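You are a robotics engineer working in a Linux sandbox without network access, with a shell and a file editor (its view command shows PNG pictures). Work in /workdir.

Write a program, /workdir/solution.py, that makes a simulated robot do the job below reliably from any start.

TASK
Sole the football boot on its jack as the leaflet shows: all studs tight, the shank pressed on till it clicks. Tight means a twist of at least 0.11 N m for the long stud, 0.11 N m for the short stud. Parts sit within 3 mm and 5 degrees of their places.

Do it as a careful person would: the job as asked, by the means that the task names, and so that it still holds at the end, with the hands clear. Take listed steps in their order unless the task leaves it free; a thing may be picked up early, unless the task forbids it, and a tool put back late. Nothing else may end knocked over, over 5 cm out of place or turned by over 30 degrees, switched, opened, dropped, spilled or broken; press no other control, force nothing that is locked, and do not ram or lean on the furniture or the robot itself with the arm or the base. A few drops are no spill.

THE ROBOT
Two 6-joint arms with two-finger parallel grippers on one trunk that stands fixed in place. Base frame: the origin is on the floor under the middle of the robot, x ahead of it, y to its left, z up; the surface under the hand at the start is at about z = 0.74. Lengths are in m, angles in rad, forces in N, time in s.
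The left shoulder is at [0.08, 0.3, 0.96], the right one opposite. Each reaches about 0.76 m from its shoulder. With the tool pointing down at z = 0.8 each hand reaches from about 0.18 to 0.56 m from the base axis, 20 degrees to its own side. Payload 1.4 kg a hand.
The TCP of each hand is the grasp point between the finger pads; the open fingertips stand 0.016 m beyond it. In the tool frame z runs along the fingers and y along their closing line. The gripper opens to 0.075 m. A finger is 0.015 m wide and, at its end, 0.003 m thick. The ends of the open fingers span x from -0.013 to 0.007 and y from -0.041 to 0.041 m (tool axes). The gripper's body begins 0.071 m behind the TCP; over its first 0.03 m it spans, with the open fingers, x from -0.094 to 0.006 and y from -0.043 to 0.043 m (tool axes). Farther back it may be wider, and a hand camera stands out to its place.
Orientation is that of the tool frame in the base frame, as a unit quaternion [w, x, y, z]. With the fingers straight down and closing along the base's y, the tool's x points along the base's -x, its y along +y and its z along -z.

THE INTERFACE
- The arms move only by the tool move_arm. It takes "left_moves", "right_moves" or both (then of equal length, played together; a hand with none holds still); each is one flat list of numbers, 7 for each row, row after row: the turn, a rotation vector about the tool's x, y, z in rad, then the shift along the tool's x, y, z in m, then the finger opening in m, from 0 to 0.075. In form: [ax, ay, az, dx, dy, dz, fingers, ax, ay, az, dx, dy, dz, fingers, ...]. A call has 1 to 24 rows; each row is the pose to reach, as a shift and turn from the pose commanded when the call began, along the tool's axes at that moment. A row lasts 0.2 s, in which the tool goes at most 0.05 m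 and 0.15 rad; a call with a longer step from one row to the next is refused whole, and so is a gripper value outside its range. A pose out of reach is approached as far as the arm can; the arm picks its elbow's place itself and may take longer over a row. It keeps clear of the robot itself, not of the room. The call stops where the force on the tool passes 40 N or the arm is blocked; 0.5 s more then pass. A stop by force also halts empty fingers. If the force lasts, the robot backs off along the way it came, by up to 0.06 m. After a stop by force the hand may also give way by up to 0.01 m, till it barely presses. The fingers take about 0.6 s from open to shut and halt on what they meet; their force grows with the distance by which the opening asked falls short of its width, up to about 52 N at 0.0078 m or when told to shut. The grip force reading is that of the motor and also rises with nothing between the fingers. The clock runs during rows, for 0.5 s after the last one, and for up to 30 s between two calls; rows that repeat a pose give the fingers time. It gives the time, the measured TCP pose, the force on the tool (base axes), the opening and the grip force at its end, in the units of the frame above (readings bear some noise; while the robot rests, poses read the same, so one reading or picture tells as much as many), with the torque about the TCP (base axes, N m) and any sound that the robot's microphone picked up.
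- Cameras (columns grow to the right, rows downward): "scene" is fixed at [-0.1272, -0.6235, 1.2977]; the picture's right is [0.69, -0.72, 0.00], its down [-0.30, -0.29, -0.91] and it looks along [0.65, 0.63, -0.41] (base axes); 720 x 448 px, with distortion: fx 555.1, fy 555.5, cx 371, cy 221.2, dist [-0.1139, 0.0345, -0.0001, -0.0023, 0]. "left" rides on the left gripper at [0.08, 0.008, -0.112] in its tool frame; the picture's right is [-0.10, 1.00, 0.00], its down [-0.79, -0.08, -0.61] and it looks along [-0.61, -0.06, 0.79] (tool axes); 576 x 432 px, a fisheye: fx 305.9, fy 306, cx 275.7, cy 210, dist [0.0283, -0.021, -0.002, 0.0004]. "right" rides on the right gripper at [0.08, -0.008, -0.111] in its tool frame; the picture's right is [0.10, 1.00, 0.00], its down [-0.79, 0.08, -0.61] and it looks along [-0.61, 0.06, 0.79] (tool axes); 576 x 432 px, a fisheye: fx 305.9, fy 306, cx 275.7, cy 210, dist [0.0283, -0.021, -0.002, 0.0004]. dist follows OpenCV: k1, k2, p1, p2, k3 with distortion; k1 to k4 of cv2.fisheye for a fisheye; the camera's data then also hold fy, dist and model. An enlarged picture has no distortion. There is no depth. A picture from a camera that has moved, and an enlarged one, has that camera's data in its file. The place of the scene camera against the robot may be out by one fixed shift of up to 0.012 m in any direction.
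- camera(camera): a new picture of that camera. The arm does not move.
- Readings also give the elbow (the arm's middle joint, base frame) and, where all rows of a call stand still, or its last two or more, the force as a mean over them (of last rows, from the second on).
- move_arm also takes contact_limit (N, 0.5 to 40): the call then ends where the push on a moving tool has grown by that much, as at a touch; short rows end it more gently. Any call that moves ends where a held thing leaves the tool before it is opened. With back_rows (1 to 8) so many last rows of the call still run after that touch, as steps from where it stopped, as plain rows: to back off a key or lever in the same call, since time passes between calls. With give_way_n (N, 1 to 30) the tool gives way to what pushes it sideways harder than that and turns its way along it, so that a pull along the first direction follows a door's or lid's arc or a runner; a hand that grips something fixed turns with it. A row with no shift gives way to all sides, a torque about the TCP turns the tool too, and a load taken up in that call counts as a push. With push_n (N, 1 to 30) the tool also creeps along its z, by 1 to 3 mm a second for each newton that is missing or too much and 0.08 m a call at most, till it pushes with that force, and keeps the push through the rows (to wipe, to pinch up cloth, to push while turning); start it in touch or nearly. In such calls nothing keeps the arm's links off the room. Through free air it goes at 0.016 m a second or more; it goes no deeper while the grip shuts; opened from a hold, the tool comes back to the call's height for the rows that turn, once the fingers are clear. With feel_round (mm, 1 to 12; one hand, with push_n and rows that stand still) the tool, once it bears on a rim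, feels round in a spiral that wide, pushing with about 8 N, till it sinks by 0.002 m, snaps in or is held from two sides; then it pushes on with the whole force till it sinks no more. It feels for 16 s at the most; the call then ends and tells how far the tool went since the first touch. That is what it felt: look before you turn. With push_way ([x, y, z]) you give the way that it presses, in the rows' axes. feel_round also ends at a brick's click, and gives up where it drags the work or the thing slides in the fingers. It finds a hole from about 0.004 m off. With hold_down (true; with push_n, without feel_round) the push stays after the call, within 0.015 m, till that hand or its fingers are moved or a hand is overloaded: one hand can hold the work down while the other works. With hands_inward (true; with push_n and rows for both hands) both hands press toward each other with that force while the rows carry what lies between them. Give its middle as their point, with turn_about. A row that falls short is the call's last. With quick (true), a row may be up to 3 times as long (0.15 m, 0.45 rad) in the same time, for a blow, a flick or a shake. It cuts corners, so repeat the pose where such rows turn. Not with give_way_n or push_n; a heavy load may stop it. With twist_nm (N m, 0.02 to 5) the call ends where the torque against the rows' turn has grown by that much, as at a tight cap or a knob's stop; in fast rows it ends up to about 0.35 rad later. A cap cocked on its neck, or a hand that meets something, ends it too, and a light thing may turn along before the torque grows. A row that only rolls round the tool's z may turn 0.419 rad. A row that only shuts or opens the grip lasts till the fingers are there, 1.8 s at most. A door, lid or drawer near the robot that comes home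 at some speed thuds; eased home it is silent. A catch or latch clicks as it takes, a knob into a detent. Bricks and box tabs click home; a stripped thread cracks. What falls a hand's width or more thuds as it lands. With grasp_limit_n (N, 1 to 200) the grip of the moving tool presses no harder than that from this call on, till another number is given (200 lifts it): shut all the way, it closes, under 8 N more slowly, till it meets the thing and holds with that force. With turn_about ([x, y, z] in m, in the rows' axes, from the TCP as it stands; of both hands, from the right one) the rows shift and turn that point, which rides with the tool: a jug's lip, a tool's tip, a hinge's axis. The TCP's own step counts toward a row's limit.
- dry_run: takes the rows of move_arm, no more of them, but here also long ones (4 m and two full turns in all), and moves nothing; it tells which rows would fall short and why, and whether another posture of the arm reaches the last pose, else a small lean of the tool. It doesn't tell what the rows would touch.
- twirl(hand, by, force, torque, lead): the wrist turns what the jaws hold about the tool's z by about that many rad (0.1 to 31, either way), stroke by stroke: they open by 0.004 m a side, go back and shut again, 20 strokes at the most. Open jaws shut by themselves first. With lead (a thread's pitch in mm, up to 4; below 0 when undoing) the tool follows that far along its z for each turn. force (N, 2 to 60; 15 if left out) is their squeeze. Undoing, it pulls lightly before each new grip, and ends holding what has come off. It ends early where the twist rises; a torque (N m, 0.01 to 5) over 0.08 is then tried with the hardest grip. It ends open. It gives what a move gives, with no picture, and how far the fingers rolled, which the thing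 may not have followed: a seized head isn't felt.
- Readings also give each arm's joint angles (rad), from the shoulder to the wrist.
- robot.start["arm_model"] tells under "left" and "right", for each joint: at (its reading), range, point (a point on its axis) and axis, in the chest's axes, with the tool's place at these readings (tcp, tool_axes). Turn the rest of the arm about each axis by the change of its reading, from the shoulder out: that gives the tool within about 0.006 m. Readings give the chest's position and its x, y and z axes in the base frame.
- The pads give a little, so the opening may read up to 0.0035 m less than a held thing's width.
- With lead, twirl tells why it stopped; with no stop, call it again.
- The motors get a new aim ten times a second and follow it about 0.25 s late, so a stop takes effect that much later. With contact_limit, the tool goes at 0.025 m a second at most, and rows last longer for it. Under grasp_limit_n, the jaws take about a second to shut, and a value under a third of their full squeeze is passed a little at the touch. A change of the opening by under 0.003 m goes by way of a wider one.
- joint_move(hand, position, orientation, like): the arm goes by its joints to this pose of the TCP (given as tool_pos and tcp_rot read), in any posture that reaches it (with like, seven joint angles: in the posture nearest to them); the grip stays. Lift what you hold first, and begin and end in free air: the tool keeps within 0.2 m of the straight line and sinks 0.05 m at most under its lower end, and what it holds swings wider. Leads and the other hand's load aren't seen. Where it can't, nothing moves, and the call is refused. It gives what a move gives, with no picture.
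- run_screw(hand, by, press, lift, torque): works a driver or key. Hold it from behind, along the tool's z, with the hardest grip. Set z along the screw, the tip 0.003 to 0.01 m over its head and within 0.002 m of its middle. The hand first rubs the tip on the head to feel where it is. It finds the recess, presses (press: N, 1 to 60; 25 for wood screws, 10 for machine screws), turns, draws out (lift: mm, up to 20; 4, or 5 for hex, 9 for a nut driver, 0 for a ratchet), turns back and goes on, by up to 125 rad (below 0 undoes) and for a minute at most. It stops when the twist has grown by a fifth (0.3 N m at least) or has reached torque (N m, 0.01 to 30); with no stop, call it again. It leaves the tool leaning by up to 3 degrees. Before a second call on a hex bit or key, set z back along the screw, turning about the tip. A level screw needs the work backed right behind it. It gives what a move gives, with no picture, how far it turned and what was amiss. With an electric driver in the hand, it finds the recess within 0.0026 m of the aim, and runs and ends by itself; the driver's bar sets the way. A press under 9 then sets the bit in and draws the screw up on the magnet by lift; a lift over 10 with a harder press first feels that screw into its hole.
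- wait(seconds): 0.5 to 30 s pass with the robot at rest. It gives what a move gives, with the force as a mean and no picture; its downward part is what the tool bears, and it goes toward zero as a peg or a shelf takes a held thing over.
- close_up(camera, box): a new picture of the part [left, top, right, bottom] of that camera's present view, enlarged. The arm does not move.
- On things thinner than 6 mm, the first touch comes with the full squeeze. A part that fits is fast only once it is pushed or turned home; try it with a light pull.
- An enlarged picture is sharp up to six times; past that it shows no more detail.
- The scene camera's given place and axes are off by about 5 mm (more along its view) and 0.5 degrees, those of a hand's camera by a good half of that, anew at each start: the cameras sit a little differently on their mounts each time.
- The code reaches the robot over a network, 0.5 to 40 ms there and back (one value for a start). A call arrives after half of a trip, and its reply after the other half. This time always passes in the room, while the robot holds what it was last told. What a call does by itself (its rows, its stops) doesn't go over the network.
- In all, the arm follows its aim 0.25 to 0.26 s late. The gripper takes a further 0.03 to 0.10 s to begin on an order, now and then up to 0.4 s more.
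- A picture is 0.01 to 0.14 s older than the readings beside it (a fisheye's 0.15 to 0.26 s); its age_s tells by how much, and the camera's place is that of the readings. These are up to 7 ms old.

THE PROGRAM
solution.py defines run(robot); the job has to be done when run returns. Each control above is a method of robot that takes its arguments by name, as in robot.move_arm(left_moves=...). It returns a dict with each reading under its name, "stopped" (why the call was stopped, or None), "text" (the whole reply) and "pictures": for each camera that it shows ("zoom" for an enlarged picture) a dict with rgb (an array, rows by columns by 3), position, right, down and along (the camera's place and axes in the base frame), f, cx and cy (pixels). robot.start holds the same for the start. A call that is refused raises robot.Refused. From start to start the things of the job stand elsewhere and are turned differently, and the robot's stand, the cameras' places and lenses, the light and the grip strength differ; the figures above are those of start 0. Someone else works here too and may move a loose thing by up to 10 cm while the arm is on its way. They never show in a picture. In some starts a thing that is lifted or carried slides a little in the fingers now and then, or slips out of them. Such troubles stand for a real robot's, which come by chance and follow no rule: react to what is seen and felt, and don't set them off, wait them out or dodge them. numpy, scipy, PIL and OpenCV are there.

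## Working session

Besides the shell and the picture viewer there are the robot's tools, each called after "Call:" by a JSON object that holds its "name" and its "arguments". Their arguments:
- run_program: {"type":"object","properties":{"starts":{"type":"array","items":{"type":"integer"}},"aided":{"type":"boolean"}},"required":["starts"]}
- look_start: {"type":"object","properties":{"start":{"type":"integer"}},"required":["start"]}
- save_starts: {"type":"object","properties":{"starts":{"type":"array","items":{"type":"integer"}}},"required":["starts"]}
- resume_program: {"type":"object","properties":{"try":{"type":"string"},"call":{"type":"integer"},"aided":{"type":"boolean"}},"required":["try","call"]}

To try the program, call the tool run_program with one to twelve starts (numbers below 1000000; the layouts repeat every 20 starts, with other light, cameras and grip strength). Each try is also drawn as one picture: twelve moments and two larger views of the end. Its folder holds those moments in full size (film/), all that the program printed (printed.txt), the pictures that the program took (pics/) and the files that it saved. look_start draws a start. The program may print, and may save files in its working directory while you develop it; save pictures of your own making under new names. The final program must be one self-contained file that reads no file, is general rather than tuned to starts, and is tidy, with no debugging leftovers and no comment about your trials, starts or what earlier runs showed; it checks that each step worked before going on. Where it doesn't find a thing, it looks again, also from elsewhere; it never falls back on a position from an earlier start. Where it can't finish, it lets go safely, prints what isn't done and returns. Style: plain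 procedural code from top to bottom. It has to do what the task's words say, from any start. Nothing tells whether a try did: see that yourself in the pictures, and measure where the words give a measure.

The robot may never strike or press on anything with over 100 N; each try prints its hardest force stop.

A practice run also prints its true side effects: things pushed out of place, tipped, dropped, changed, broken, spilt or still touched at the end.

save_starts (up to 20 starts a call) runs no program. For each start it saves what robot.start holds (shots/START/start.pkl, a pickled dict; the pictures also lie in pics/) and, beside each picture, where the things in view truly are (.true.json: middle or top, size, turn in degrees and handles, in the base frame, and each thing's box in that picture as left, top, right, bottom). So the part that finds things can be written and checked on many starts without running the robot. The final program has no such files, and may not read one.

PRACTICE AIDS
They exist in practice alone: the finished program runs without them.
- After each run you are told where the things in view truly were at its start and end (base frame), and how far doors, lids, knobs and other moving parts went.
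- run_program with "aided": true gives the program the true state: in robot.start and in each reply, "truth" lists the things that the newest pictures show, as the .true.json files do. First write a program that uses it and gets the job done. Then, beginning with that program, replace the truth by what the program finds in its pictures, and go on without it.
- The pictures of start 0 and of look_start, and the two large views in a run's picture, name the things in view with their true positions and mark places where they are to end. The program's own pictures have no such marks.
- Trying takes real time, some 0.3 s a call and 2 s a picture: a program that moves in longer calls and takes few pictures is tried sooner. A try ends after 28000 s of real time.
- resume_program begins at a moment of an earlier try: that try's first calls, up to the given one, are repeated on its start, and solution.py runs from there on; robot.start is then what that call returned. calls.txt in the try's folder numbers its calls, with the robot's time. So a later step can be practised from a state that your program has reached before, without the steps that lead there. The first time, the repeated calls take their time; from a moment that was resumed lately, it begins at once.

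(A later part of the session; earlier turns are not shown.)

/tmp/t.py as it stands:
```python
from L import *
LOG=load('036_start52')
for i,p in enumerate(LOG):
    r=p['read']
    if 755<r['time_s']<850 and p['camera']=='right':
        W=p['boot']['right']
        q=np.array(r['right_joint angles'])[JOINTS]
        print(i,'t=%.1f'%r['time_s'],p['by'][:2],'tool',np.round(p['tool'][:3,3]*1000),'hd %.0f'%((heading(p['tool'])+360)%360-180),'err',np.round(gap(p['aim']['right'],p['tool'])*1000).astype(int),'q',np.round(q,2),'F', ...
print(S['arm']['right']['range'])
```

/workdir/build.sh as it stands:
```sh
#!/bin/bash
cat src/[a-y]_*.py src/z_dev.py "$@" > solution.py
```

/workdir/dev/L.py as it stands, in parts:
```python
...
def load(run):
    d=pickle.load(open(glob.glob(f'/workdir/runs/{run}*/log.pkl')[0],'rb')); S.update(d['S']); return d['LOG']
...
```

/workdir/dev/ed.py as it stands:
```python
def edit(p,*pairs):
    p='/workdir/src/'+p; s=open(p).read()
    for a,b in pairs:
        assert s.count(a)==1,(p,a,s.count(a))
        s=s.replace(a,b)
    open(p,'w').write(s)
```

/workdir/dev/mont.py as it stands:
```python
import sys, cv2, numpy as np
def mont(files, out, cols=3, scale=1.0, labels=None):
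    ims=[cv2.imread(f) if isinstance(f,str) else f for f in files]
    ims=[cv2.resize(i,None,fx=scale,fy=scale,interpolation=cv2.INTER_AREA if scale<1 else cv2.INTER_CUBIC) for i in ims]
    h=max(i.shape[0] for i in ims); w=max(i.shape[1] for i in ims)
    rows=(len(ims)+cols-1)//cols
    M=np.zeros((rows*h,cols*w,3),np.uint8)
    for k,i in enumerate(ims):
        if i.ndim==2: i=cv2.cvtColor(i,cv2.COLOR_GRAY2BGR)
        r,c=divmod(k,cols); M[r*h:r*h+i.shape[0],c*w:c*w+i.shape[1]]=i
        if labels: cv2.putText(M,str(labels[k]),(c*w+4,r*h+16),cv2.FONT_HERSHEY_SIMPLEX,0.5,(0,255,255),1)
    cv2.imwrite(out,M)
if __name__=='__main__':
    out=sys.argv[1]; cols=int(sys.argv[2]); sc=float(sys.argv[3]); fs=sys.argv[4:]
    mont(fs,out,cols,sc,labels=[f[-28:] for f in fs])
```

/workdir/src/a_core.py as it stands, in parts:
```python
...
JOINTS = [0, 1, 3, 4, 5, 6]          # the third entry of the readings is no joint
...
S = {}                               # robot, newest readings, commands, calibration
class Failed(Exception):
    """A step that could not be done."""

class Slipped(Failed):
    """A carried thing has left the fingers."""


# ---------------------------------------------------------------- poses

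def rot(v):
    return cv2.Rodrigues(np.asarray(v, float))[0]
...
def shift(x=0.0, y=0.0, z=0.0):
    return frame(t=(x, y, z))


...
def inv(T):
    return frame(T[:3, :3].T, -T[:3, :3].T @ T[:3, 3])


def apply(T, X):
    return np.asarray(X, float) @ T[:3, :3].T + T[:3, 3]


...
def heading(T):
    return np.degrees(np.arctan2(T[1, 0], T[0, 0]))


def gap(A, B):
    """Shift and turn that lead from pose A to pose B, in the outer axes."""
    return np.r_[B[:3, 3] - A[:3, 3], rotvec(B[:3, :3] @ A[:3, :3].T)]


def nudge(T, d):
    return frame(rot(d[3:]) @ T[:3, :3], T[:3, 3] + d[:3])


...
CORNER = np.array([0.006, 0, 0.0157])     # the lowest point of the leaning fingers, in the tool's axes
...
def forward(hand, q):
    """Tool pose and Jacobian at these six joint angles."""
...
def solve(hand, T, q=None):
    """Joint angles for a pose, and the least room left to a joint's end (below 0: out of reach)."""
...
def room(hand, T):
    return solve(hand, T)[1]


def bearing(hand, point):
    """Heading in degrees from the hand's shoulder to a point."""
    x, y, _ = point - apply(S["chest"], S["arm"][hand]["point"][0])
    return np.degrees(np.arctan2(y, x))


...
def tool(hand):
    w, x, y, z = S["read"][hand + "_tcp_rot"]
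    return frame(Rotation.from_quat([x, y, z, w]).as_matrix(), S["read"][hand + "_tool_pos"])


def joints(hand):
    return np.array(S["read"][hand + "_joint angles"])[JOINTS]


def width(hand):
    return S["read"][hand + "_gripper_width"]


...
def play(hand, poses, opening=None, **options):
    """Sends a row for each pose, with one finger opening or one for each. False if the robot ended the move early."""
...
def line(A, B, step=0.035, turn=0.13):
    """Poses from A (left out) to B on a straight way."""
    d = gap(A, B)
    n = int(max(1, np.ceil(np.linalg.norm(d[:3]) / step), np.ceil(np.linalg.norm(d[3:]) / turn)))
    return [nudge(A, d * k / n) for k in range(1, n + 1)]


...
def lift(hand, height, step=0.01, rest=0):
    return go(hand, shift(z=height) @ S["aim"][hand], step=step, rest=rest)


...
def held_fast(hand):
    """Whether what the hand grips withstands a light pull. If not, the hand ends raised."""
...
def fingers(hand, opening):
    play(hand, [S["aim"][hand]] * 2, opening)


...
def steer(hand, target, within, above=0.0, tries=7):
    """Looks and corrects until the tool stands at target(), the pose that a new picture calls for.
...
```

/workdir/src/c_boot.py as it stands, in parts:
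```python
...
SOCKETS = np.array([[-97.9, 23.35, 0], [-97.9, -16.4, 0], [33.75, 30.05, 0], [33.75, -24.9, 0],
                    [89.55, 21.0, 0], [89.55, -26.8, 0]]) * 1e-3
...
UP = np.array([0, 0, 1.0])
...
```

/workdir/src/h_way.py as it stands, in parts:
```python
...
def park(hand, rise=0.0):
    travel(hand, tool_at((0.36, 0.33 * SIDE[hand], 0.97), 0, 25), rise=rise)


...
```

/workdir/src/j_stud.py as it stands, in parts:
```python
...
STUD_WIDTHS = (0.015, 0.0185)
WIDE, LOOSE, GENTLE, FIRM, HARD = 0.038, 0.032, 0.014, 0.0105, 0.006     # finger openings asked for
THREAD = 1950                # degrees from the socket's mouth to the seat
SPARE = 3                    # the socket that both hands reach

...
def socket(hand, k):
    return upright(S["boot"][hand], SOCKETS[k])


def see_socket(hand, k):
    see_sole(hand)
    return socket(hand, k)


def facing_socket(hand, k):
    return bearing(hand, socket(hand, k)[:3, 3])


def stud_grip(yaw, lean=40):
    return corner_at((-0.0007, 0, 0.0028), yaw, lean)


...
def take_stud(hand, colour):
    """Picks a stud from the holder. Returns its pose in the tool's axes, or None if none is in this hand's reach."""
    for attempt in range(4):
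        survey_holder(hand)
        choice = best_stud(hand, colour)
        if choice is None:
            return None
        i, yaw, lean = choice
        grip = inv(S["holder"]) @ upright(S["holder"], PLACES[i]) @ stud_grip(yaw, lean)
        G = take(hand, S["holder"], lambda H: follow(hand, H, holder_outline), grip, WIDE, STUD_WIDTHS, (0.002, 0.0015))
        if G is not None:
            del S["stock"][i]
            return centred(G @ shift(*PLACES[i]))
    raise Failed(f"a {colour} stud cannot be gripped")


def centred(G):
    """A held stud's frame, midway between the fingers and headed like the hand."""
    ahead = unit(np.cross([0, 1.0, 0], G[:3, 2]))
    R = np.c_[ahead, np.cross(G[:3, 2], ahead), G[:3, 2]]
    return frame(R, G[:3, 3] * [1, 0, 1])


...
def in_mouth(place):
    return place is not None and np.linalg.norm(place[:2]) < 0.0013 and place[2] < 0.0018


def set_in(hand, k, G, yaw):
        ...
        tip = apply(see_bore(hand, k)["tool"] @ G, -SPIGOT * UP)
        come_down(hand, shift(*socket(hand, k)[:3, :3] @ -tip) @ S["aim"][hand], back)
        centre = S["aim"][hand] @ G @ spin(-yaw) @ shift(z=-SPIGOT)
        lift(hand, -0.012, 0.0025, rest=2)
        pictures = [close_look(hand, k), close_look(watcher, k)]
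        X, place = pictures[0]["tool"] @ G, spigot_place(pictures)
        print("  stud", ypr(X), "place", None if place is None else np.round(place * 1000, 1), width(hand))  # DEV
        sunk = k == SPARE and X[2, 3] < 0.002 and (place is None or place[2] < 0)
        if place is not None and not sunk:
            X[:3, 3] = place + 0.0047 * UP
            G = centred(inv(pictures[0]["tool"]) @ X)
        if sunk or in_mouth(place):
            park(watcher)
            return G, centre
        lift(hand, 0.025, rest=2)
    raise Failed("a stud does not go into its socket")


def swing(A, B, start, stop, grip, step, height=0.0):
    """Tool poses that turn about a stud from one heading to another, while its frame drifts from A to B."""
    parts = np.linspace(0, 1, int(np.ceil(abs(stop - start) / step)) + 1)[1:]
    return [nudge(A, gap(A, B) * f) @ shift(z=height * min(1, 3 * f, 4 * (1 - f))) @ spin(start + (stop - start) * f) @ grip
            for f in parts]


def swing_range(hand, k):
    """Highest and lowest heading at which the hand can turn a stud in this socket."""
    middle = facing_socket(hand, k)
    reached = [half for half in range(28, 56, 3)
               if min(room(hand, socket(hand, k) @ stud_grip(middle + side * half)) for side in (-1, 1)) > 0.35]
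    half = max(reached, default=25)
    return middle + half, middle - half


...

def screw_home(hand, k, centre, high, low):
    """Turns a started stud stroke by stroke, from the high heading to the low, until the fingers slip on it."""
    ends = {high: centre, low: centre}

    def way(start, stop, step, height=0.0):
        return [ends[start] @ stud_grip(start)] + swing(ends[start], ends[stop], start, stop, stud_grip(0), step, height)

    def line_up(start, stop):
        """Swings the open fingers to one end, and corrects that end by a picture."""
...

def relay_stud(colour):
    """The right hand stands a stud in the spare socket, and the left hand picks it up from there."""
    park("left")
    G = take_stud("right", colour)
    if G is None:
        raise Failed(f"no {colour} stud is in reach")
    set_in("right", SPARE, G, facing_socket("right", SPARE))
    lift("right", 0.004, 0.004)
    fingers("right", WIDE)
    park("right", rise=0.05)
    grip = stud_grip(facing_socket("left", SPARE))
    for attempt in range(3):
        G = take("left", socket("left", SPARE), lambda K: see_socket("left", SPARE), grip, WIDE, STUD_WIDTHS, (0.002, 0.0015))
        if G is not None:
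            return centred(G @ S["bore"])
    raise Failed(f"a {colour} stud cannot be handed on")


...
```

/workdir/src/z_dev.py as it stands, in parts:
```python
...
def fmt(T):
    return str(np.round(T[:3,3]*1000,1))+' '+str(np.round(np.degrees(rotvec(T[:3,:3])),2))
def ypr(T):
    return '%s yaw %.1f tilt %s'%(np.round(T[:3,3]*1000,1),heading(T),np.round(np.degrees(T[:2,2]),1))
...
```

```bash
cd /workdir/dev && which -a python python3; python -c "import sys; print(sys.path)"; echo "PP=$PYTHONPATH"; cp /tmp/t.py t15.py; python t15.py
```

```text
/bin/python
/bin/python3
129 t=755.2 ['zoom', 'close_look'] tool [551.   1. 947.] hd 58 err [1 3 5 6 5 6] q [ 0.48  0.74  1.07  0.62  1.24 -0.4 ] F [4.4, 2.4, 2.1] prior [539.1  94.7 927.6] yaw -92.8 tilt [-2.8 -2.5]
131 t=761.3 ['look', 'see_sole'] tool [552.   7. 947.] hd -17 err [  2   7   5  17 -18  18] q [0.65 0.89 0.79 0.87 2.09 0.76] F [-1.9, -1.2, -1.0] prior [538.1  94.2 927.2] yaw -92.8 tilt [-2.9 -2.5]
132 t=761.3 ['zoom', 'close_look'] tool [552.   7. 947.] hd -17 err [  2   7   5  17 -18  18] q [0.65 0.89 0.79 0.87 2.09 0.76] F [-1.9, -1.2, -1.0] prior [541.2  98.4 929.2] yaw -92.6 tilt [-3.9 -4. ]
133 t=766.6 ['look', 'see_sole'] tool [549.  -5. 942.] hd 79 err [-3 -1 -6 -2 14 -8] q [ 0.44  0.89  0.8   0.91  1.02 -0.77] F [-5.3, -1.5, -2.0] prior [541.1  98.5 929.3] yaw -92.7 tilt [-4.  -3.9]
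134 t=769.5 ['look', 'see_sole'] tool [548.   4. 950.] hd -17 err [ 0  1  2  4 -5  5] q [0.66 0.89 0.78 0.92 2.1  0.77] F [-1.7, -1.8, -1.1] prior [540.2  93.4 924.8] yaw -92.2 tilt [-2.7 -1.8]
135 t=772.4 ['look', 'see_sole'] tool [556.  -1. 953.] hd 81 err [-2  0  6  1 -8 -6] q [ 0.44  0.94  0.65  0.99  1.03 -0.78] F [-9.8, -3.6, -2.7] prior [538.6 101.4 929.5] yaw -92.2 tilt [-4.6 -3.9]
136 t=775.3 ['look', 'see_sole'] tool [549.   8. 943.] hd -19 err [ 0 -1  1  6 -1  3] q [0.66 0.88 0.81 0.88 2.1  0.78] F [-5.4, -5.4, -3.1] prior [547.8  96.6 939.7] yaw -92.3 tilt [-4.8 -2.7]
137 t=778.2 ['look', 'see_sole'] tool [560.  -0. 955.] hd 82 err [ -1   0   6   1 -11  -5] q [ 0.44  0.96  0.64  0.98  1.03 -0.78] F [-10.1, -3.6, -2.5] prior [539.  100.1 929.3] yaw -92.5 tilt [-4.5 -4.1]
138 t=781.1 ['look', 'see_sole'] tool [547.   9. 940.] hd -19 err [-1 -2 -1  1 -1  7] q [0.66 0.87 0.84 0.86 2.1  0.78] F [-1.8, -1.7, -1.1] prior [548.7  97.3 942.8] yaw -92.2 tilt [-5.2 -2.8]
139 t=784.0 ['look', 'see_sole'] tool [563.   0. 960.] hd 82 err [  0   0   9   9 -14  -1] q [ 0.44  0.96  0.6   1.    1.02 -0.78] F [-9.5, -3.1, -2.6] prior [537.3 100.7 929.3] yaw -92.0 tilt [-4.5 -4. ]
140 t=786.9 ['look', 'see_sole'] tool [550.  14. 952.] hd -20 err [  2   2   9  22 -18  12] q [0.66 0.88 0.8  0.86 2.09 0.79] F [-3.9, -3.8, -1.3] prior [551.8  98.6 948.8] yaw -92.1 tilt [-6.  -3.2]
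141 t=789.6 ['look', 'see_sole'] tool [550.  14. 951.] hd -20 err [  1   2   8  20 -15  12] q [0.66 0.88 0.8  0.86 2.09 0.79] F [0.2, -0.4, 0.4] prior [551.8  98.6 948.8] yaw -92.1 tilt [-6.  -3.2]
142 t=792.5 ['look', 'see_sole'] tool [549.  12. 958.] hd -19 err [ 0  0  3  4 -4  8] q [0.67 0.9  0.72 0.94 2.1  0.79] F [-2.6, -2.4, -0.8] prior [551.8  98.6 948.8] yaw -92.1 tilt [-6.  -3.2]
143 t=795.5 ['look', 'see_sole'] tool [549.  11. 977.] hd -19 err [ 0 -1 -1  0  5  5] q [0.66 0.98 0.5  1.1  2.1  0.79] F [-3.9, -3.0, -1.8] prior [551.8  98.6 948.8] yaw -92.1 tilt [-6.  -3.2]
144 t=800.4 ['look', 'see_sole'] tool [566.   1. 963.] hd 82 err [  1   0   9   4 -19  -6] q [ 0.44  0.97  0.58  1.    1.04 -0.78] F [-9.3, -3.5, -3.1] prior [544.2 104.9 932.9] yaw -92.3 tilt [-4.6 -4.1]
145 t=826.6 ['look', 'see_sole'] tool [562.   2. 961.] hd 82 err [-3  0  5  3 -6 -5] q [ 0.44  0.95  0.62  0.98  1.03 -0.78] F [-8.3, -3.5, -3.3] prior [552.4  98.8 951.2] yaw -92.1 tilt [-6.3 -3.4]
146 t=829.5 ['look', 'see_sole'] tool [553.  13. 940.] hd -18 err [ 1  0  2  6 -2  7] q [0.66 0.95 0.7  0.94 2.1  0.79] F [-3.1, -2.1, -2.3] prior [550.3  97.8 944.8] yaw -90.9 tilt [-5.3 -3. ]
147 t=832.4 ['look', 'see_sole'] tool [572.   3. 976.] hd 84 err [  4   1  22  23 -49  -3] q [ 0.43  1.    0.49  1.03  1.02 -0.78] F [-7.5, -3.5, 0.4] prior [539.1 101.4 928.7] yaw -90.9 tilt [-4.5 -4. ]
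148 t=835.0 ['look', 'see_sole'] tool [569.   1. 965.] hd 83 err [  1   0  10  10 -16  -2] q [ 0.43  1.02  0.49  1.05  1.02 -0.78] F [-7.2, -2.1, -3.1] prior [539.1 101.4 928.7] yaw -90.9 tilt [-4.5 -4. ]
149 t=839.2 ['look', 'see_sole'] tool [552.  12. 951.] hd -20 err [  1   0  12  13 -13   4] q [0.66 0.91 0.74 0.91 2.1  0.79] F [2.8, 2.6, 1.7] prior [548.8  97.7 926.8] yaw -91.0 tilt [-2.4 -1.9]
150 t=841.9 ['look', 'see_sole'] tool [550.  11. 948.] hd -19 err [ 0 -1  8  6 -3  3] q [0.66 0.91 0.75 0.91 2.1  0.79] F [1.6, 0.7, 2.0] prior [548.8  97.7 926.8] yaw -91.0 tilt [-2.4 -1.9]
151 t=846.3 ['look', 'see_sole'] tool [584.  15. 986.] hd 88 err [  20   14   57  103 -173   10] q [ 0.44  1.1   0.29  1.06  1.   -0.78] F [-1.5, -0.4, 5.8] prior [539.9 101.6 929.1] yaw -91.1 tilt [-4.4 -3.9]
152 t=848.6 ['look', 'see_sole'] tool [570.  12. 944.] hd 82 err [0 0 0 0 0 0] q [ 0.43  1.07  0.47  1.02  0.96 -0.78] F [-10.3, -3.9, -1.5] prior [539.9 101.6 929.1] yaw -91.1 tilt [-4.4 -3.9]
[[-2.58309, 3.01942], [-1.53589, 2.05949], [0.0, 0.0], [0.03491, 3.05433], [-1.53589, 1.53589], [0.03491, 3.10669], [-2.05949, 2.05949]]
```

```bash
cd /workdir/dev && cat > t16.py <<'E'
from L import *
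for run in sys.argv[1:]:
    LOG=load(run)
    print(run)
    for i,p in enumerate(LOG[:-1]):
        r=p['read']; h=p['camera']
        if 'line_up' in p['by'] and h=='right' and 4 not in p['empty'] and 5 in p['empty']:
            W=LOG[i+1]['boot'][h]
            q=np.array(r[h+'_joint angles'])[JOINTS]
            hd=(heading(p['tool'])+360)%360-180
            lagq=np.linalg.solve(forward(h,q)[1],gap(p['tool'],p['aim'][h]))
            if hd>30: print(i,'t=%.1f'%r['time_s'],'tool',np.round(p['tool'][:3,3]*1000),'hd %.0f'%hd,'lag',np.round(lagq*1000).astype(int),'q',np.round(q,2),'F',r[h+'_contact_force'],'seen',ypr(W))
E
python t16.py 036_start52 036_start71 034_start48 033_start52 033_start41 033_start45 032_start21 032_start37
```

```text
036_start52
133 t=766.6 tool [549.  -5. 942.] hd 79 lag [  0  15 -46  23  -1 -10] q [ 0.44  0.89  0.8   0.91  1.02 -0.77] F [-5.3, -1.5, -2.0] seen [540.2  93.4 924.8] yaw -92.2 tilt [-2.7 -1.8]
135 t=772.4 tool [556.  -1. 953.] hd 81 lag [ -3  20 -15   6  -7  -7] q [ 0.44  0.94  0.65  0.99  1.03 -0.78] F [-9.8, -3.6, -2.7] seen [547.8  96.6 939.7] yaw -92.3 tilt [-4.8 -2.7]
137 t=778.2 tool [560.  -0. 955.] hd 82 lag [ -3  24 -22  11  -8  -5] q [ 0.44  0.96  0.64  0.98  1.03 -0.78] F [-10.1, -3.6, -2.5] seen [548.7  97.3 942.8] yaw -92.2 tilt [-5.2 -2.8]
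139 t=784.0 tool [563.   0. 960.] hd 82 lag [ 0 20 -6  4  1 -3] q [ 0.44  0.96  0.6   1.    1.02 -0.78] F [-9.5, -3.1, -2.6] seen [551.8  98.6 948.8] yaw -92.1 tilt [-6.  -3.2]
144 t=800.4 tool [566.   1. 963.] hd 82 lag [-1 21 -9  9 -7 -3] q [ 0.44  0.97  0.58  1.    1.04 -0.78] F [-9.3, -3.5, -3.1] seen [552.4  98.8 951.2] yaw -92.1 tilt [-6.3 -3.4]
145 t=826.6 tool [562.   2. 961.] hd 82 lag [ -3  35 -47  24  -4  -8] q [ 0.44  0.95  0.62  0.98  1.03 -0.78] F [-8.3, -3.5, -3.3] seen [550.3  97.8 944.8] yaw -90.9 tilt [-5.3 -3. ]
147 t=832.4 tool [572.   3. 976.] hd 84 lag [ 1 37 -7 26 -1 -3] q [ 0.43  1.    0.49  1.03  1.02 -0.78] F [-7.5, -3.5, 0.4] seen [539.1 101.4 928.7] yaw -90.9 tilt [-4.5 -4. ]
148 t=835.0 tool [569.   1. 965.] hd 83 lag [ 2 18 -1  3  2 -1] q [ 0.43  1.02  0.49  1.05  1.02 -0.78] F [-7.2, -2.1, -3.1] seen [548.8  97.7 926.8] yaw -91.0 tilt [-2.4 -1.9]
151 t=846.3 tool [584.  15. 986.] hd 88 lag [  -1  121 -111  194   21   -7] q [ 0.44  1.1   0.29  1.06  1.   -0.78] F [-1.5, -0.4, 5.8] seen [539.9 101.6 929.1] yaw -91.1 tilt [-4.4 -3.9]
152 t=848.6 tool [570.  12. 944.] hd 82 lag [0 0 0 0 0 0] q [ 0.43  1.07  0.47  1.02  0.96 -0.78] F [-10.3, -3.9, -1.5] seen [548.5 100.3 930.5] yaw -91.0 tilt [-2.3 -2.1]
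153 t=851.2 tool [571.  12. 945.] hd 82 lag [0 0 0 0 0 0] q [ 0.43  1.07  0.48  1.01  0.95 -0.78] F [-7.9, -5.5, -0.7] seen [548.6 100.2 931.4] yaw -91.0 tilt [-2.5 -2. ]
155 t=858.6 tool [583.  23. 979.] hd 84 lag [  -11 -5030 10449 -5309   -29   -57] q [ 0.49  1.11  0.26  1.07  1.17 -0.72] F [0.2, 0.6, 5.9] seen [561.3 106.  965.2] yaw -90.9 tilt [-7.5 -4.8]
156 t=860.2 tool [573.  18. 952.] hd 83 lag [ -10 -661 1439 -755  -25  -53] q [ 0.49  1.08  0.4   1.04  1.15 -0.75] F [-24.9, -13.0, -2.1] seen [561.3 106.  965.2] yaw -90.9 tilt [-7.5 -4.8]
157 t=863.3 tool [572.  19. 944.] hd 82 lag [  -8 -488 1055 -556   -7  -54] q [ 0.48  1.07  0.46  1.01  1.13 -0.74] F [4.5, 1.7, 2.2] seen [561.3 106.  965.2] yaw -90.9 tilt [-7.5 -4.8]
158 t=866.4 tool [568.  17. 938.] hd 81 lag [0 0 0 0 0 0] q [ 0.48  1.06  0.49  1.01  1.13 -0.74] F [5.7, 3.2, 0.9] seen [561.3 106.  965.2] yaw -90.9 tilt [-7.5 -4.8]
159 t=868.9 tool [562.  14. 955.] hd 81 lag [  1  11 -26  12   5   2] q [ 0.48  1.05  0.44  1.08  1.12 -0.74] F [-30.4, -14.7, -9.3] seen [553.4 102.9 942.4] yaw -91.0 tilt [-4.7 -2.9]
160 t=872.4 tool [566.   7. 947.] hd 104 lag [  -5 -304  714 -336  -13  -45] q [ 0.45  1.11  0.35  1.18  1.01 -1.12] F [-4.7, -1.6, 0.7] seen [550.5  97.5 929.5] yaw -90.9 tilt [-2.7 -1.8]
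161 t=874.2 tool [557.   8. 966.] hd 134 lag [  -5 -195  489 -175   15  -98] q [ 0.43  1.06  0.4   1.27  0.88 -1.59] F [-17.6, -7.0, -1.0] seen [557.8 100.7 949.3] yaw -90.3 tilt [-5.9 -2.6]
162 t=875.2 tool [557.   8. 961.] hd 135 lag [0 0 0 0 0 0] q [ 0.42  1.04  0.46  1.22  0.84 -1.58] F [6.9, 2.9, 0.2] seen [556.9 100.4 943.1] yaw -90.4 tilt [-5.3 -2.3]
163 t=880.0 tool [572.   1. 964.] hd 79 lag [ -20 -718 1606 -805  -37  -67] q [ 0.42  1.1   0.32  1.13  0.99 -0.75] F [-2.2, 0.1, 3.2] seen [558.   99.4 953.4] yaw -91.0 tilt [-6.1 -3.2]
164 t=881.0 tool [ 582.    6. 1001.] hd 85 lag [  -24 -1561  3431 -1716   -53  -107] q [ 0.41  1.06  0.31  1.07  0.97 -0.76] F [-1.5, -1.7, 9.3] seen [558.   99.4 953.4] yaw -91.0 tilt [-6.1 -3.2]
036_start71
122 t=743.1 tool [554. -10. 939.] hd 73 lag [  1   8 -10   9  -2  -4] q [ 0.42  0.9   0.79  0.9   1.01 -0.7 ] F [-3.4, -1.0, -1.9] seen [538.   87.5 919.2] yaw -92.1 tilt [ 0.3 -2.5]
124 t=748.4 tool [553.  -9. 934.] hd 73 lag [ -1  20 -35  24  -5  -5] q [ 0.42  0.92  0.76  0.93  1.02 -0.71] F [0.3, 0.5, -0.9] seen [538.2  86.7 919.3] yaw -91.8 tilt [ 0.1 -2.4]
125 t=773.4 tool [554.  -8. 934.] hd 74 lag [ -1  14 -24  17  -1  -3] q [ 0.42  0.95  0.72  0.96  1.02 -0.72] F [-5.9, -2.1, -1.9] seen [538.4  87.  919.1] yaw -91.7 tilt [ 0.4 -2.5]
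126 t=798.8 tool [555. -10. 932.] hd 73 lag [ -1  15 -32  23  -5  -8] q [ 0.42  0.96  0.71  0.96  1.02 -0.71] F [-4.7, -2.1, -1.7] seen [538.8  87.2 919.3] yaw -91.3 tilt [ 0.2 -2.5]
127 t=824.0 tool [557.  -9. 937.] hd 74 lag [  2  10 -11  13   0  -2] q [ 0.42  0.96  0.68  0.97  1.02 -0.72] F [7.7, 3.0, 1.8] seen [538.5  86.9 919.7] yaw -91.2 tilt [ 0.4 -2.6]
128 t=849.7 tool [554.  -8. 934.] hd 73 lag [ -2   9 -11   8  -3  -1] q [ 0.42  0.96  0.7   0.97  1.02 -0.72] F [-3.8, -0.3, -0.9] seen [537.7  87.4 919.1] yaw -91.9 tilt [ 0.4 -2.5]
129 t=855.0 tool [554.  -8. 934.] hd 73 lag [-2  1  5 -1 -3 -7] q [ 0.42  0.96  0.7   0.96  1.02 -0.71] F [-3.1, -1.4, -0.6] seen [537.5  87.6 919.2] yaw -92.3 tilt [ 0.4 -2.4]
034_start48
133 t=826.0 tool [554.   3. 947.] hd 78 lag [-1  3 -1  3  1 -3] q [ 0.46  0.87  0.82  0.86  1.09 -0.71] F [-2.0, -1.4, -0.3] seen [538.6  93.2 921.2] yaw -89.1 tilt [-4.2 -1.2]
135 t=831.3 tool [556.  -1. 938.] hd 77 lag [ -2   3 -10   3  -4  -3] q [ 0.45  0.9   0.79  0.87  1.08 -0.72] F [-4.9, -2.8, -2.0] seen [537.7  92.7 920.6] yaw -89.1 tilt [-4.  -1.1]
136 t=856.3 tool [560.  -2. 944.] hd 78 lag [-1  1 11 -5 -3 -4] q [ 0.45  0.91  0.77  0.88  1.08 -0.72] F [-2.7, -2.0, -1.1] seen [539.2  92.2 920.7] yaw -88.3 tilt [-4.1 -1.2]
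138 t=861.6 tool [560.  -2. 939.] hd 78 lag [-2  5 -2  4 -3 -5] q [ 0.45  0.92  0.77  0.88  1.08 -0.73] F [-4.1, -1.4, -1.5] seen [539.   92.3 920.5] yaw -88.2 tilt [-4.1 -1.1]
139 t=886.8 tool [562.  -3. 940.] hd 78 lag [ 1  4  2  4  2 -3] q [ 0.44  0.92  0.75  0.89  1.07 -0.73] F [-3.1, -1.0, -1.2] seen [539.1  92.1 920.2] yaw -88.2 tilt [-4.  -1.1]
140 t=911.9 tool [560.  -3. 938.] hd 78 lag [ 0  8 -7  6  0 -1] q [ 0.44  0.92  0.76  0.89  1.08 -0.73] F [-2.9, -1.1, -1.7] seen [539.1  92.  920.4] yaw -87.8 tilt [-4.1 -1.1]
141 t=937.7 tool [561.  -2. 937.] hd 77 lag [-1  6 -9  8 -2 -2] q [ 0.45  0.93  0.75  0.9   1.08 -0.73] F [-4.9, -1.3, -0.9] seen [539.1  92.4 920.5] yaw -88.4 tilt [-4.2 -1.1]
033_start52Traceback (most recent call last):
  File "/workdir/dev/t16.py", line 7, in <module>
    if 'line_up' in p['by'] and h=='right' and 4 not in p['empty'] and 5 in p['empty']:
                    ~^^^^^^
KeyError: 'by'
```

```bash
cd /workdir && tail -22 runs/036_start66/printed.txt | cut -c1-520; echo; tail -32 runs/036_start63/printed.txt | cut -c1-300
```

```text
   miss [-0.9 -0.2  0.5 -0.1 -1.7 -2.4]
  on closing [-0.1 -0.6  0.6] [-0.14  0.17 -0.18] 0.0159
   miss [  4.7  -1.4 -18.9   3.6 -28.1  -1.4]
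   miss [-2.9  1.8 -4.   3.8  6.5  2.6]
   miss [ 0.4 -0.6  1.4 -0.9  0.7  0.4]
  bore left [0.6 0.1 0. ] [-0.  0. -0.] 1.0
  spigot [0.4 0. ] [0. 0.] [0.38 0.38]
  stud [2.2 0.  4.1] yaw 12.1 tilt [-1.1  0.1] place [-0.1 -0.4  0. ] 0.0156
== checkpoint in0 call 77 t 109.0 real 201
  turned [ 0.2 -0.8  4.3] [ -0.49  -2.11 -66.77]
   end 42 [  0.4  -2.9   1.9  13.1 -14.7  -1.8]
   end -68 [-0.9 -2.3 -0.5 -1.4 40.3 -9.2]
   end 42 [-1.2 -1.5  1.7  1.1 -2.8  3.7]
   end 42 [ 0.9  1.1 -0.3  2.9 -2.4 -2.9]
   end 42 [-0.  -0.1 -0.1 -0.6  2.2  1.3]
   end 42 [ 0.   0.2  0.9  3.5 -1.1  4.8]
l t=235.6 err [-2.6 15.8 -3. ] lag [  155 -1124  2032 -2255   708  2291] F [0.2, 0.4, 0.5] T [-0.02, 0.0, -0.01] w 0.0376 0.1 left hand out of reach, approached as far as the arm can: row 1 (row 1: the arm can't take that pose from this posture; short by 0.0 m and 0.052 rad)
   end 42 [   0.3  -16.3   -0.2   82.1  -36.  1873.5]
l t=237.2 err [-4.6 23.5  1.4] lag [   -26   6034 -11836   7939   -418  -3273] F [0.4, -0.6, 1.0] T [0.05, -0.01, 0.02] w 0.0376 0.0 left hand out of reach, approached as far as the arm can: row 4 (row 4: joint 4 at its end (1 is at the shoulder); short by 0.001 m and 0.07 rad)
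   end -68 [ -6.5   0.5  -3.6   5.2  -9.4 266.7]
Not done: long studs, short studs, shank (row 6 steps farther than a row can; nothing moved).
real time 500

   miss [ -7.4  -3.6 -21.9   6.5  21.6  -2.9]
   miss [  0.4  -0.2 -11.5  -0.9  -0.7  -5.2]
   miss [ 0.1 -1.1 -0.1 -1.3 -2.6  3.9]
  on closing [0.4 0.  0.1] [-0.03 -0.07  0.04] 0.016
   miss [  3.6   5.1 -18.5   3.6 -19.5   5.3]
   miss [ 1.5 -0.2  4.  -6.3 -5.8 -6.8]
   miss [-0.1  0.6 -1.2 -2.4  0.3 -5.2]
  bore left [-0.3 -0.6 -0. ] [ 0.  0. -0.] 1.0
  spigot [0.  1.5] [0.  0.8] [0.42 0.33]
  stud [ 2.4 -0.4  4. ] yaw -1.4 tilt [-1.1  0.3] place [ 1.5 -0.1  0.4] 0.0158
   miss [ -1.4   0.4   6.5  -3.4 -42.5   5.7]
   miss [ -1.1   0.2   6.4  13.5 -25.5  -0.2]
   miss [ -1.    0.3   6.4  11.2 -13.9   0.5]
   miss [-0.8  0.4  6.4  3.4 -5.  -5.8]
   miss [ -1.    0.3   6.2   5.3 -19.8   4.6]
   miss [-0.8  0.4  6.3  1.5 -8.2  1.5]
   miss [-0.8  0.4  6.2 -0.1 -5.5  3.5]
   miss [-0.8  0.4  6.1  0.5 -8.5 -4.8]
   miss [-0.7  0.4  6.1  2.  -5.9  0.5]
   miss [ -0.8   0.4   6.1   3.1 -11.5   2.9]
   miss [ -0.8   0.4   6.1   2.  -14.    2.1]
   miss [-0.7  0.4  6.1  0.1 -3.1 -2.8]
   miss [ -0.8   0.4   6.   -1.2 -12.   -1.9]
   miss [-0.6  0.5  6.  -3.8 -3.5 -0.4]
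   miss [ -0.8   0.3   5.9   3.3 -20.1  10.9]
   miss [-0.6  0.4  5.9  1.  -4.  -4.7]
   miss [ -0.7   0.4   5.9  -1.2 -14.5   7. ]
   miss [-0.5  0.4  5.9 -1.5 -2.6 -1. ]
   miss [ -0.6   0.4   5.8   0.8 -11.5  -6.8]
Not done: short studs, shank (a stud does not go into its socket).
  pull [-0.1 -0.4  2.1 10.6 42.2  2.5]
real time 998
```

```bash
cd /workdir/dev && cat > t17.py <<'E'
from L import *
for run in sys.argv[1:]:
    LOG=load(run)
    print(run)
    groups={}
    for i,p in enumerate(LOG[:-1]):
        r=p['read']; h=p['camera']
        if 'line_up' in p.get('by',[]):
            k=[k for k in range(6) if k not in p['empty']][-1]
            W=LOG[i+1]['boot'][h]
            hd=(heading(p['tool'])+360)%360-180
            X=apply(W,SOCKETS[k]); q=np.array(r[h+'_joint angles'])[JOINTS]
            groups.setdefault((k,hd>bearing(h,X)),[]).append((X,hd,q,apply(inv(W),apply(p['tool'],CORNER))[2]))
    for key,g in groups.items():
        X=np.array([a[0] for a in g])
        print(key,'hd %.0f'%g[0][1],'q',np.round(g[-1][2],2),'dev',np.round(np.linalg.norm(X-X[0],axis=1)*1000,0).astype(int),'corner z',np.round([a[3]*1000 for a in g]).astype(int))
E
python t17.py 036_start52 036_start71 036_start63 036_start66 034_start48 034_start63 034_start66
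```

```text
036_start52
(0, np.True_) hd 45 q [0.39 0.62 1.26 0.81 2.19 0.99] dev [0 0 1 1 1 1] corner z [9 4 4 3 2 2]
(0, np.False_) hd -74 q [ 0.1   0.61  1.25  0.81  0.96 -0.98] dev [0] corner z [9]
(1, np.True_) hd 44 q [0.42 0.47 1.49 0.75 2.19 1.  ] dev [0 0 0 2 1 1] corner z [8 2 4 2 3 2]
(1, np.False_) hd -74 q [ 0.1   0.46  1.5   0.73  0.94 -1.  ] dev [0] corner z [7]
(2, np.True_) hd 32 q [0.61 0.94 0.68 1.06 2.17 0.98] dev [0 1 3 4 2 2 3] corner z [9 9 2 3 5 0 0]
(2, np.False_) hd -87 q [ 0.35  0.88  0.8   0.97  0.96 -0.97] dev [0 1] corner z [3 0]
(3, np.True_) hd 83 q [ 0.57  0.86  0.87  0.85  1.06 -0.7 ] dev [0 1 1 1 1 1 2 1] corner z [8 9 2 4 0 5 4 1]
(3, np.False_) hd -8 q [0.79 0.83 0.91 0.81 2.08 0.75] dev [0 1] corner z [9 5]
(4, np.True_) hd 79 q [ 0.41  1.06  0.31  1.07  0.97 -0.76] dev [ 0 16 20 26 28 23  9 12  9 14 14 46 46 46 46 25 14 33 28 35 35] corner z [  4   1   0   0   0   4  36  25  43   0   0   2 -23 -31 -37   0   4   6   7  -1  35]
(4, np.False_) hd -17 q [0.67 1.11 0.34 1.12 2.16 0.83] dev [ 0  2  1 25 25 25  7  3 13  3 20] corner z [10  4  1 -8 -9 -2 35  0 12  8  2]
036_start71
(0, np.True_) hd 43 q [0.35 0.69 1.17 0.87 2.14 0.97] dev [0 1 0 0 1 1] corner z [2 3 2 2 4 2]
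(0, np.False_) hd -68 q [ 0.07  0.7   1.16  0.9   0.92 -0.99] dev [0] corner z [1]
(1, np.True_) hd 42 q [0.38 0.52 1.44 0.78 2.16 0.99] dev [0 0 0 0 0 0] corner z [3 4 2 3 4 2]
(1, np.False_) hd -69 q [ 0.09  0.55  1.4   0.82  0.92 -0.99] dev [0] corner z [3]
(2, np.True_) hd 26 q [0.56 0.9  0.81 0.96 2.1  0.86] dev [0 0 0 2 2 2] corner z [1 2 3 3 2 3]
(2, np.False_) hd -74 q [ 0.34  0.87  0.88  0.91  0.97 -0.81] dev [0] corner z [2]
(3, np.True_) hd 81 q [ 0.55  0.92  0.78  0.93  1.02 -0.72] dev [0 0 1 1 2 2 0] corner z [9 4 4 1 3 3 3]
(3, np.False_) hd -7 q [0.76 0.87 0.83 0.89 2.03 0.72] dev [0] corner z [11]
(4, np.True_) hd 73 q [ 0.42  0.96  0.7   0.96  1.02 -0.71] dev [0 1 1 2 2 0 1] corner z [8 3 3 1 6 3 3]
(4, np.False_) hd -15 q [0.63 0.88 0.81 0.89 2.03 0.72] dev [0] corner z [12]
(5, np.True_) hd 89 q [ 0.44  0.83  0.92  1.02  0.92 -0.98] dev [0 1 0 1 1 2 1] corner z [5 4 2 2 4 1 2]
(5, np.False_) hd -23 q [0.72 0.81 0.95 0.97 2.14 0.98] dev [0 1] corner z [7 4]
036_start63
(0, np.True_) hd 40 q [0.38 0.75 1.06 1.01 2.23 0.99] dev [0 1 1 1 1 1] corner z [0 2 2 4 2 4]
(0, np.False_) hd -68 q [ 0.1   0.73  1.08  0.98  1.02 -0.97] dev [0] corner z [5]
(1, np.True_) hd 38 q [0.41 0.58 1.34 0.9  2.22 1.  ] dev [0 0 1 1 1 0] corner z [0 1 2 3 4 4]
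(1, np.False_) hd -70 q [ 0.12  0.56  1.36  0.88  1.01 -1.  ] dev [0] corner z [5]
036_start66
(0, np.True_) hd 42 q [0.37 0.71 1.14 0.91 2.2  0.98] dev [0 1 1 0 0] corner z [1 1 3 3 2]
(0, np.False_) hd -67 q [ 0.08  0.74  1.08  0.99  0.98 -0.94] dev [0 2] corner z [3 3]
034_start48
(0, np.True_) hd 41 q [0.36 0.74 1.08 0.96 2.18 0.98] dev [0 1 1 1 2] corner z [0 1 2 2 1]
(0, np.False_) hd -66 q [ 0.08  0.76  1.07  0.98  0.96 -0.98] dev [0] corner z [1]
(1, np.True_) hd 40 q [0.39 0.57 1.35 0.87 2.18 1.  ] dev [0 0 0 0 0] corner z [0 2 2 2 4]
(1, np.False_) hd -68 q [ 0.09  0.59  1.34  0.88  0.96 -0.99] dev [0] corner z [1]
(2, np.True_) hd 20 q [0.56 0.95 0.71 1.02 2.1  0.78] dev [0 0 1 1 1] corner z [6 3 3 3 4]
(2, np.False_) hd -71 q [ 0.34  0.92  0.78  0.98  1.04 -0.78] dev [0] corner z [6]
(3, np.True_) hd 90 q [ 0.56  0.94  0.71  0.96  1.03 -0.83] dev [0 1 0 1 1 2] corner z [ 7 11  0  4  1  5]
(3, np.False_) hd -14 q [0.8  1.   0.59 1.06 2.14 0.85] dev [0 1] corner z [10  2]
(4, np.True_) hd 78 q [ 0.45  0.93  0.75  0.9   1.08 -0.73] dev [0 1 2 2 2 3 2] corner z [11  1  7  3  4  3  1]
(4, np.False_) hd -14 q [0.66 0.93 0.74 0.92 2.1  0.73] dev [0 3] corner z [11  2]
(5, np.True_) hd 91 q [ 0.46  0.8   0.96  0.94  0.98 -0.97] dev [0 0 3 4 3] corner z [5 2 3 3 3]
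(5, np.False_) hd -24 q [0.74 0.8  0.96 0.96 2.22 0.99] dev [0] corner z [4]
034_start63
(0, np.True_) hd 40 q [0.38 0.77 1.02 1.02 2.22 0.99] dev [0 1 1 1 0] corner z [0 1 2 4 2]
(0, np.False_) hd -68 q [ 0.11  0.73  1.08  0.97  1.02 -0.97] dev [0] corner z [5]
(1, np.True_) hd 39 q [0.41 0.59 1.32 0.9  2.2  0.98] dev [0 0 0 0 0 0 1 0] corner z [0 2 2 3 3 2 3 2]
(1, np.False_) hd -68 q [ 0.11  0.57  1.35  0.88  1.   -0.98] dev [0] corner z [4]
(2, np.True_) hd 17 q [0.58 0.96 0.68 1.05 2.13 0.77] dev [0 0 0 0 1 0 0 0 0 1 3 3 1 1 1 1 1 1 1 0 3 3] corner z [ 6  4  3  3  3  5  2  4  1  3 10  3  3  3  0  1  4  0  1  2  7  4]
(2, np.False_) hd -74 q [ 0.36  0.92  0.78  0.96  1.08 -0.78] dev [0 1 2 1 2] corner z [12  5  9  0  4]
034_start66
```

```bash
cd /workdir && tail -16 runs/036_start66/calls.txt | cut -c1-400; cd dev; cat > t18.py <<'E'
from L import *
LOG=load('036_start66')
for i,p in enumerate(LOG):
    r=p['read']; h=p['camera']
    if r['time_s']>200:
        q=np.array(r[h+'_joint angles'])[JOINTS]
        print(i,r['time_s'],np.round(q,2),'aim q',np.round(solve(h,p['aim'][h],q)[0],2),fmt(p['tool']),'|',fmt(p['aim'][h]),r[h+'_contact_force'],r[h+'_ft_torque'],r[h+'_gripper_width'])
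E
python t18.py
```

```text
105 195.0 s move_arm
106 200.0 s move_arm
107 204.9 s move_arm
108 210.9 s move_arm
109 217.1 s move_arm
110 222.4 s move_arm
111 226.0 s move_arm
112 226.1 s camera
113 228.9 s move_arm
114 234.3 s move_arm
115 235.6 s move_arm
116 235.7 s camera
117 237.2 s move_arm
118 237.2 s camera
119 241.4 s move_arm
120 243.6 s move_arm
42 226.0 [0.37 0.71 1.14 0.91 2.2  0.98] aim q [0.37 0.72 1.13 0.92 2.2  0.99] [557.  180.4 927.3] [-50.15 130.84  18.71] | [557.4 179.6 926.9] [-50.5  130.81  19.14] [-4.0, 0.9, -0.1] [0.01, -0.01, -0.06] 0.038
43 235.6 [ 0.08  0.74  1.08  0.99  0.98 -0.94] aim q [ 0.09  0.77  1.04  1.    0.98 -0.93] [554.8 195.5 924.6] [ 78.01 124.07 -30.09] | [559.8 190.6 924.3] [ 78.36 123.67 -30.15] [0.2, 0.4, 0.5] [-0.02, 0.0, -0.01] 0.0376
44 237.2 [ 0.08  1.06  0.46  1.49  0.91 -1.31] aim q [ 0.09  1.05  0.49  1.48  0.91 -1.31] [562.  188.2 928.5] [ 97.68 111.83 -36.65] | [561.  187.5 925.6] [ 98.02 111.64 -36.9 ] [0.4, -0.6, 1.0] [0.05, -0.01, 0.02] 0.0376
```

```bash
cd /workdir && cp -r src old/src_f && grep -il "slipped\|left the\|leaves the" runs/*/printed.txt; grep -i "slipped" runs/*/printed.txt | cut -c1-200
cat > dev/e_.py <<'E'
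from ed import edit
edit('a_core.py',('''class Slipped(Failed):
    """A carried thing has left the fingers."""
''','''class Slipped(Failed):
    """A carried thing has left the fingers."""


class Snagged(Failed):
    """The open fingers were held up on their way round a stud."""
'''))
s=open('/workdir/src/j_stud.py').read()
a=s.index('def screw_home'); b=s.index('def relay_stud')
s=s[:a]+'''def straddle(hand, k, yaw):
    """Brings the open fingers down on either side of a started stud. Returns the socket's frame as the hand's commands have it."""
    fingers(hand, WIDE)
    for attempt in range(3):
        lift(hand, 0.03, 0.015, rest=2)
        if steer(hand, lambda: see_socket(hand, k) @ shift(z=0.003) @ stud_grip(yaw), (0.003, 0.003), above=0.012) is not None:
            return S["aim"][hand] @ inv(stud_grip(yaw))
    raise Failed("the fingers do not get round a stud")


def resistance(twists):
    """For each stroke, by how much its twist exceeded that of the running thread, or 0 if it ran freely."""
    excess = [twist - np.median(twists[:n + 1]) for n, twist in enumerate(twists)]
    return np.array([e if n >= 5 and e > 0.12 else 0 for n, e in enumerate(excess)])


def is_tight(twists):
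    return np.count_nonzero(resistance(twists)) > 1 and resistance(twists).sum() > 0.45


def turn_stud(hand, k, centre, high, low, turns, twists):
    """Turns a started stud from the high heading to the low, again and again, until the fingers slip on it.

    Adds the angle and the closing twist of each stroke to the two lists.
    """
    ends, places = {high: centre, low: centre}, {}

    def way(start, stop, step, height=0.0):
        return [ends[start] @ stud_grip(start)] + swing(ends[start], ends[stop], start, stop, stud_grip(0), step, height)

    def line_up(start, stop):
        """Swings the open fingers to one end, and corrects that end by a picture."""
        poses = way(start, stop, 18, HOP)
        if not play(hand, [S["aim"][hand]] + line(S["aim"][hand], poses[0]) + poses[1:] + poses[-1:] * 3, WIDE, quick=True):
            raise Snagged
        K = see_socket(hand, k)
        miss, drift = gap(tool(hand), K @ stud_grip(stop)), gap(places.setdefault(stop, K), K)
        print("   end", round(stop), np.round(miss * 1000, 1), "drift", round(np.linalg.norm(drift[:3]) * 1000, 1), "elbow", joints(hand)[2])  # DEV
        if np.linalg.norm(drift[:3]) > 0.008 or np.linalg.norm(miss[:3]) > 0.02 or np.linalg.norm(miss[3:]) > 0.15:
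            raise Snagged
        ends[stop] = nudge(ends[stop], 0.8 * miss)
        return np.linalg.norm(miss[:3]) < 0.0035

    line_up(low, high)
    line_up(high, low)
    lined_up, resisting = False, resistance(twists)[-1:].any()
    for stroke in range(int(2 * THREAD / (high - low))):
        if lined_up:
            way_back = [S["aim"][hand]] + way(low, high, 22, HOP)[1:] + [ends[high] @ stud_grip(high)]
        elif line_up(low, high):
            way_back = []
        else:
            line_up(high, low)
            continue
        turn, squeeze, short = way(high, low, 12), GENTLE if len(twists) < 3 else FIRM, resisting and len(twists) > 5
        if short:                    # fingers that slip round a tight stud for long climb off it
            turn, squeeze = turn[:1] + turn[:3], HARD if max(twists) < 0.35 else FIRM
        resisting = not play(hand, way_back + turn, [LOOSE] * len(way_back) + [squeeze] * len(turn), quick=True)
        resisting = resisting or not 0.0135 < width(hand) < STUD_WIDTHS[1]
        if not resisting:
            turns.append(24 if short else high - low)
            twists.append(S["read"][hand + "_ft_torque"][2])
            resisting = resistance(twists)[-1] > 0
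        lined_up = not resisting and not short and len(twists) % 6 > 0
        if is_tight(twists):
            return


def screw_home(hand, k, centre, high, low):
    boot, turns, twists = S["boot"][hand], [], []
    for attempt in range(5):
        try:
            turn_stud(hand, k, centre, high, low, turns, twists)
            break
        except Snagged:
            print(" SNAGGED")  # DEV
            S["boot"][hand], high, low = boot, high - 3, low + 3
            centre = straddle(hand, k, low)
    print(" twists", twists, "turned", round(sum(turns)), "range", round(high), round(low), S["read"][hand + "_finger_force"])  # DEV
    fingers(hand, LOOSE)
    lift(hand, 0.045, 0.015)
    if not is_tight(twists):
        raise Failed("a stud does not get tight")
    if sum(turns) < 0.8 * THREAD:
        raise Failed("a stud jams before it is home")


'''+s[b:]
open('/workdir/src/j_stud.py','w').write(s)
edit('j_stud.py',
('''SPARE = 3 ''','''HOP = 0.007                  # how high the open fingers swing back above the plate
SPARE = 3 '''),
('min(1, 3 * f, 4 * (1 - f))','min(1, 3 * f, 5 * (1 - f))'),
('''    middle = facing_socket(hand, k)
    reached = [half for half in range(28, 56, 3)
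               if min(room(hand, socket(hand, k) @ stud_grip(middle + side * half)) for side in (-1, 1)) > 0.35]
    half = max(reached, default=25)
''','''    def easy(yaw):
        q, left_over = solve(hand, socket(hand, k) @ stud_grip(yaw))
        return left_over > 0.35 and q[2] > 0.82      # a straighter arm wedges the fingertips on the plate

    middle = facing_socket(hand, k)
    half = max((half for half in range(30, 56, 2) if easy(middle + half) and easy(middle - half)), default=28)
'''),
('''        if place is not None and not sunk:
            X[:3, 3] = place + 0.0047 * UP
            G = centred(inv(pictures[0]["tool"]) @ X)
        if sunk or in_mouth(place):
            park(watcher)
            return G, centre
        lift(hand, 0.025, rest=2)
''','''        if not sunk and not in_mouth(place) and held_fast(hand):
            place = np.zeros(3)
        if place is not None and not sunk:
            X[:3, 3] = place + 0.0047 * UP
            G = centred(inv(pictures[0]["tool"]) @ X)
        if sunk or in_mouth(place):
            park(watcher)
            return G, centre
'''),
('''        if G is not None:
            return centred(G @ S["bore"])
''','''        if G is not None:
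            G = centred(G @ S["bore"])
            raised = S["aim"]["left"] @ G
            play("left", swing(raised, raised, 0, 35, inv(G), 7))        # frees it if the thread has caught it
            return G
'''))
E
cd dev && python e_.py && cd .. && ./build.sh && python -c "import solution" && cd dev && cat > t19.py <<'E'
from L import *
for run in sys.argv[1:]:
    LOG=load(run)
    print(run,[ (k,tuple(int(round(a)) for a in swing_range(h,k))) for h,k in (('left',0),('left',1),('left',2),('right',3),('right',4),('right',5))])
E
python t19.py 036_start71 036_start63 036_start66 034_start48 034_start63 033_start41 033_start45 032_start37
```

```text
runs/026_start3/printed.txt
runs/026_start4/printed.txt
runs/027_start2/printed.txt
runs/027_start3/printed.txt
runs/027_start4/printed.txt
runs/033_start45/printed.txt
runs/033_start48/printed.txt
runs/034_start63/printed.txt
runs/034_start66/printed.txt
runs/035_start63/printed.txt
runs/033_start45/printed.txt:a part has slipped out of the left hand
runs/033_start48/printed.txt:Not done: short studs, shank (a part has slipped out of the right hand).
runs/034_start66/printed.txt:The left hand could not be parked: a part has slipped out of the left hand
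036_start71 [(0, (41, -67)), (1, (39, -69)), (2, (20, -72)), (3, (78, -2)), (4, (69, -7)), (5, (88, -20))]
036_start63 [(0, (41, -67)), (1, (40, -68)), (2, (20, -72)), (3, (74, 2)), (4, (63, -1)), (5, (88, -20))]
036_start66 [(0, (41, -67)), (1, (40, -68)), (2, (14, -66)), (3, (77, 1)), (4, (68, -4)), (5, (88, -20))]
034_start48 [(0, (41, -67)), (1, (40, -68)), (2, (16, -68)), (3, (82, -6)), (4, (71, -9)), (5, (88, -20))]
034_start63 [(0, (41, -67)), (1, (40, -68)), (2, (14, -66)), (3, (74, 2)), (4, (65, -3)), (5, (88, -20))]
033_start41 [(0, (42, -66)), (1, (40, -68)), (2, (14, -66)), (3, (71, 3)), (4, (62, -2)), (5, (87, -21))]
033_start45 [(0, (40, -68)), (1, (40, -68)), (2, (21, -75)), (3, (74, 2)), (4, (64, -4)), (5, (87, -21))]
032_start37 [(0, (41, -67)), (1, (39, -69)), (2, (22, -74)), (3, (81, -3)), (4, (72, -8)), (5, (89, -19))]
```

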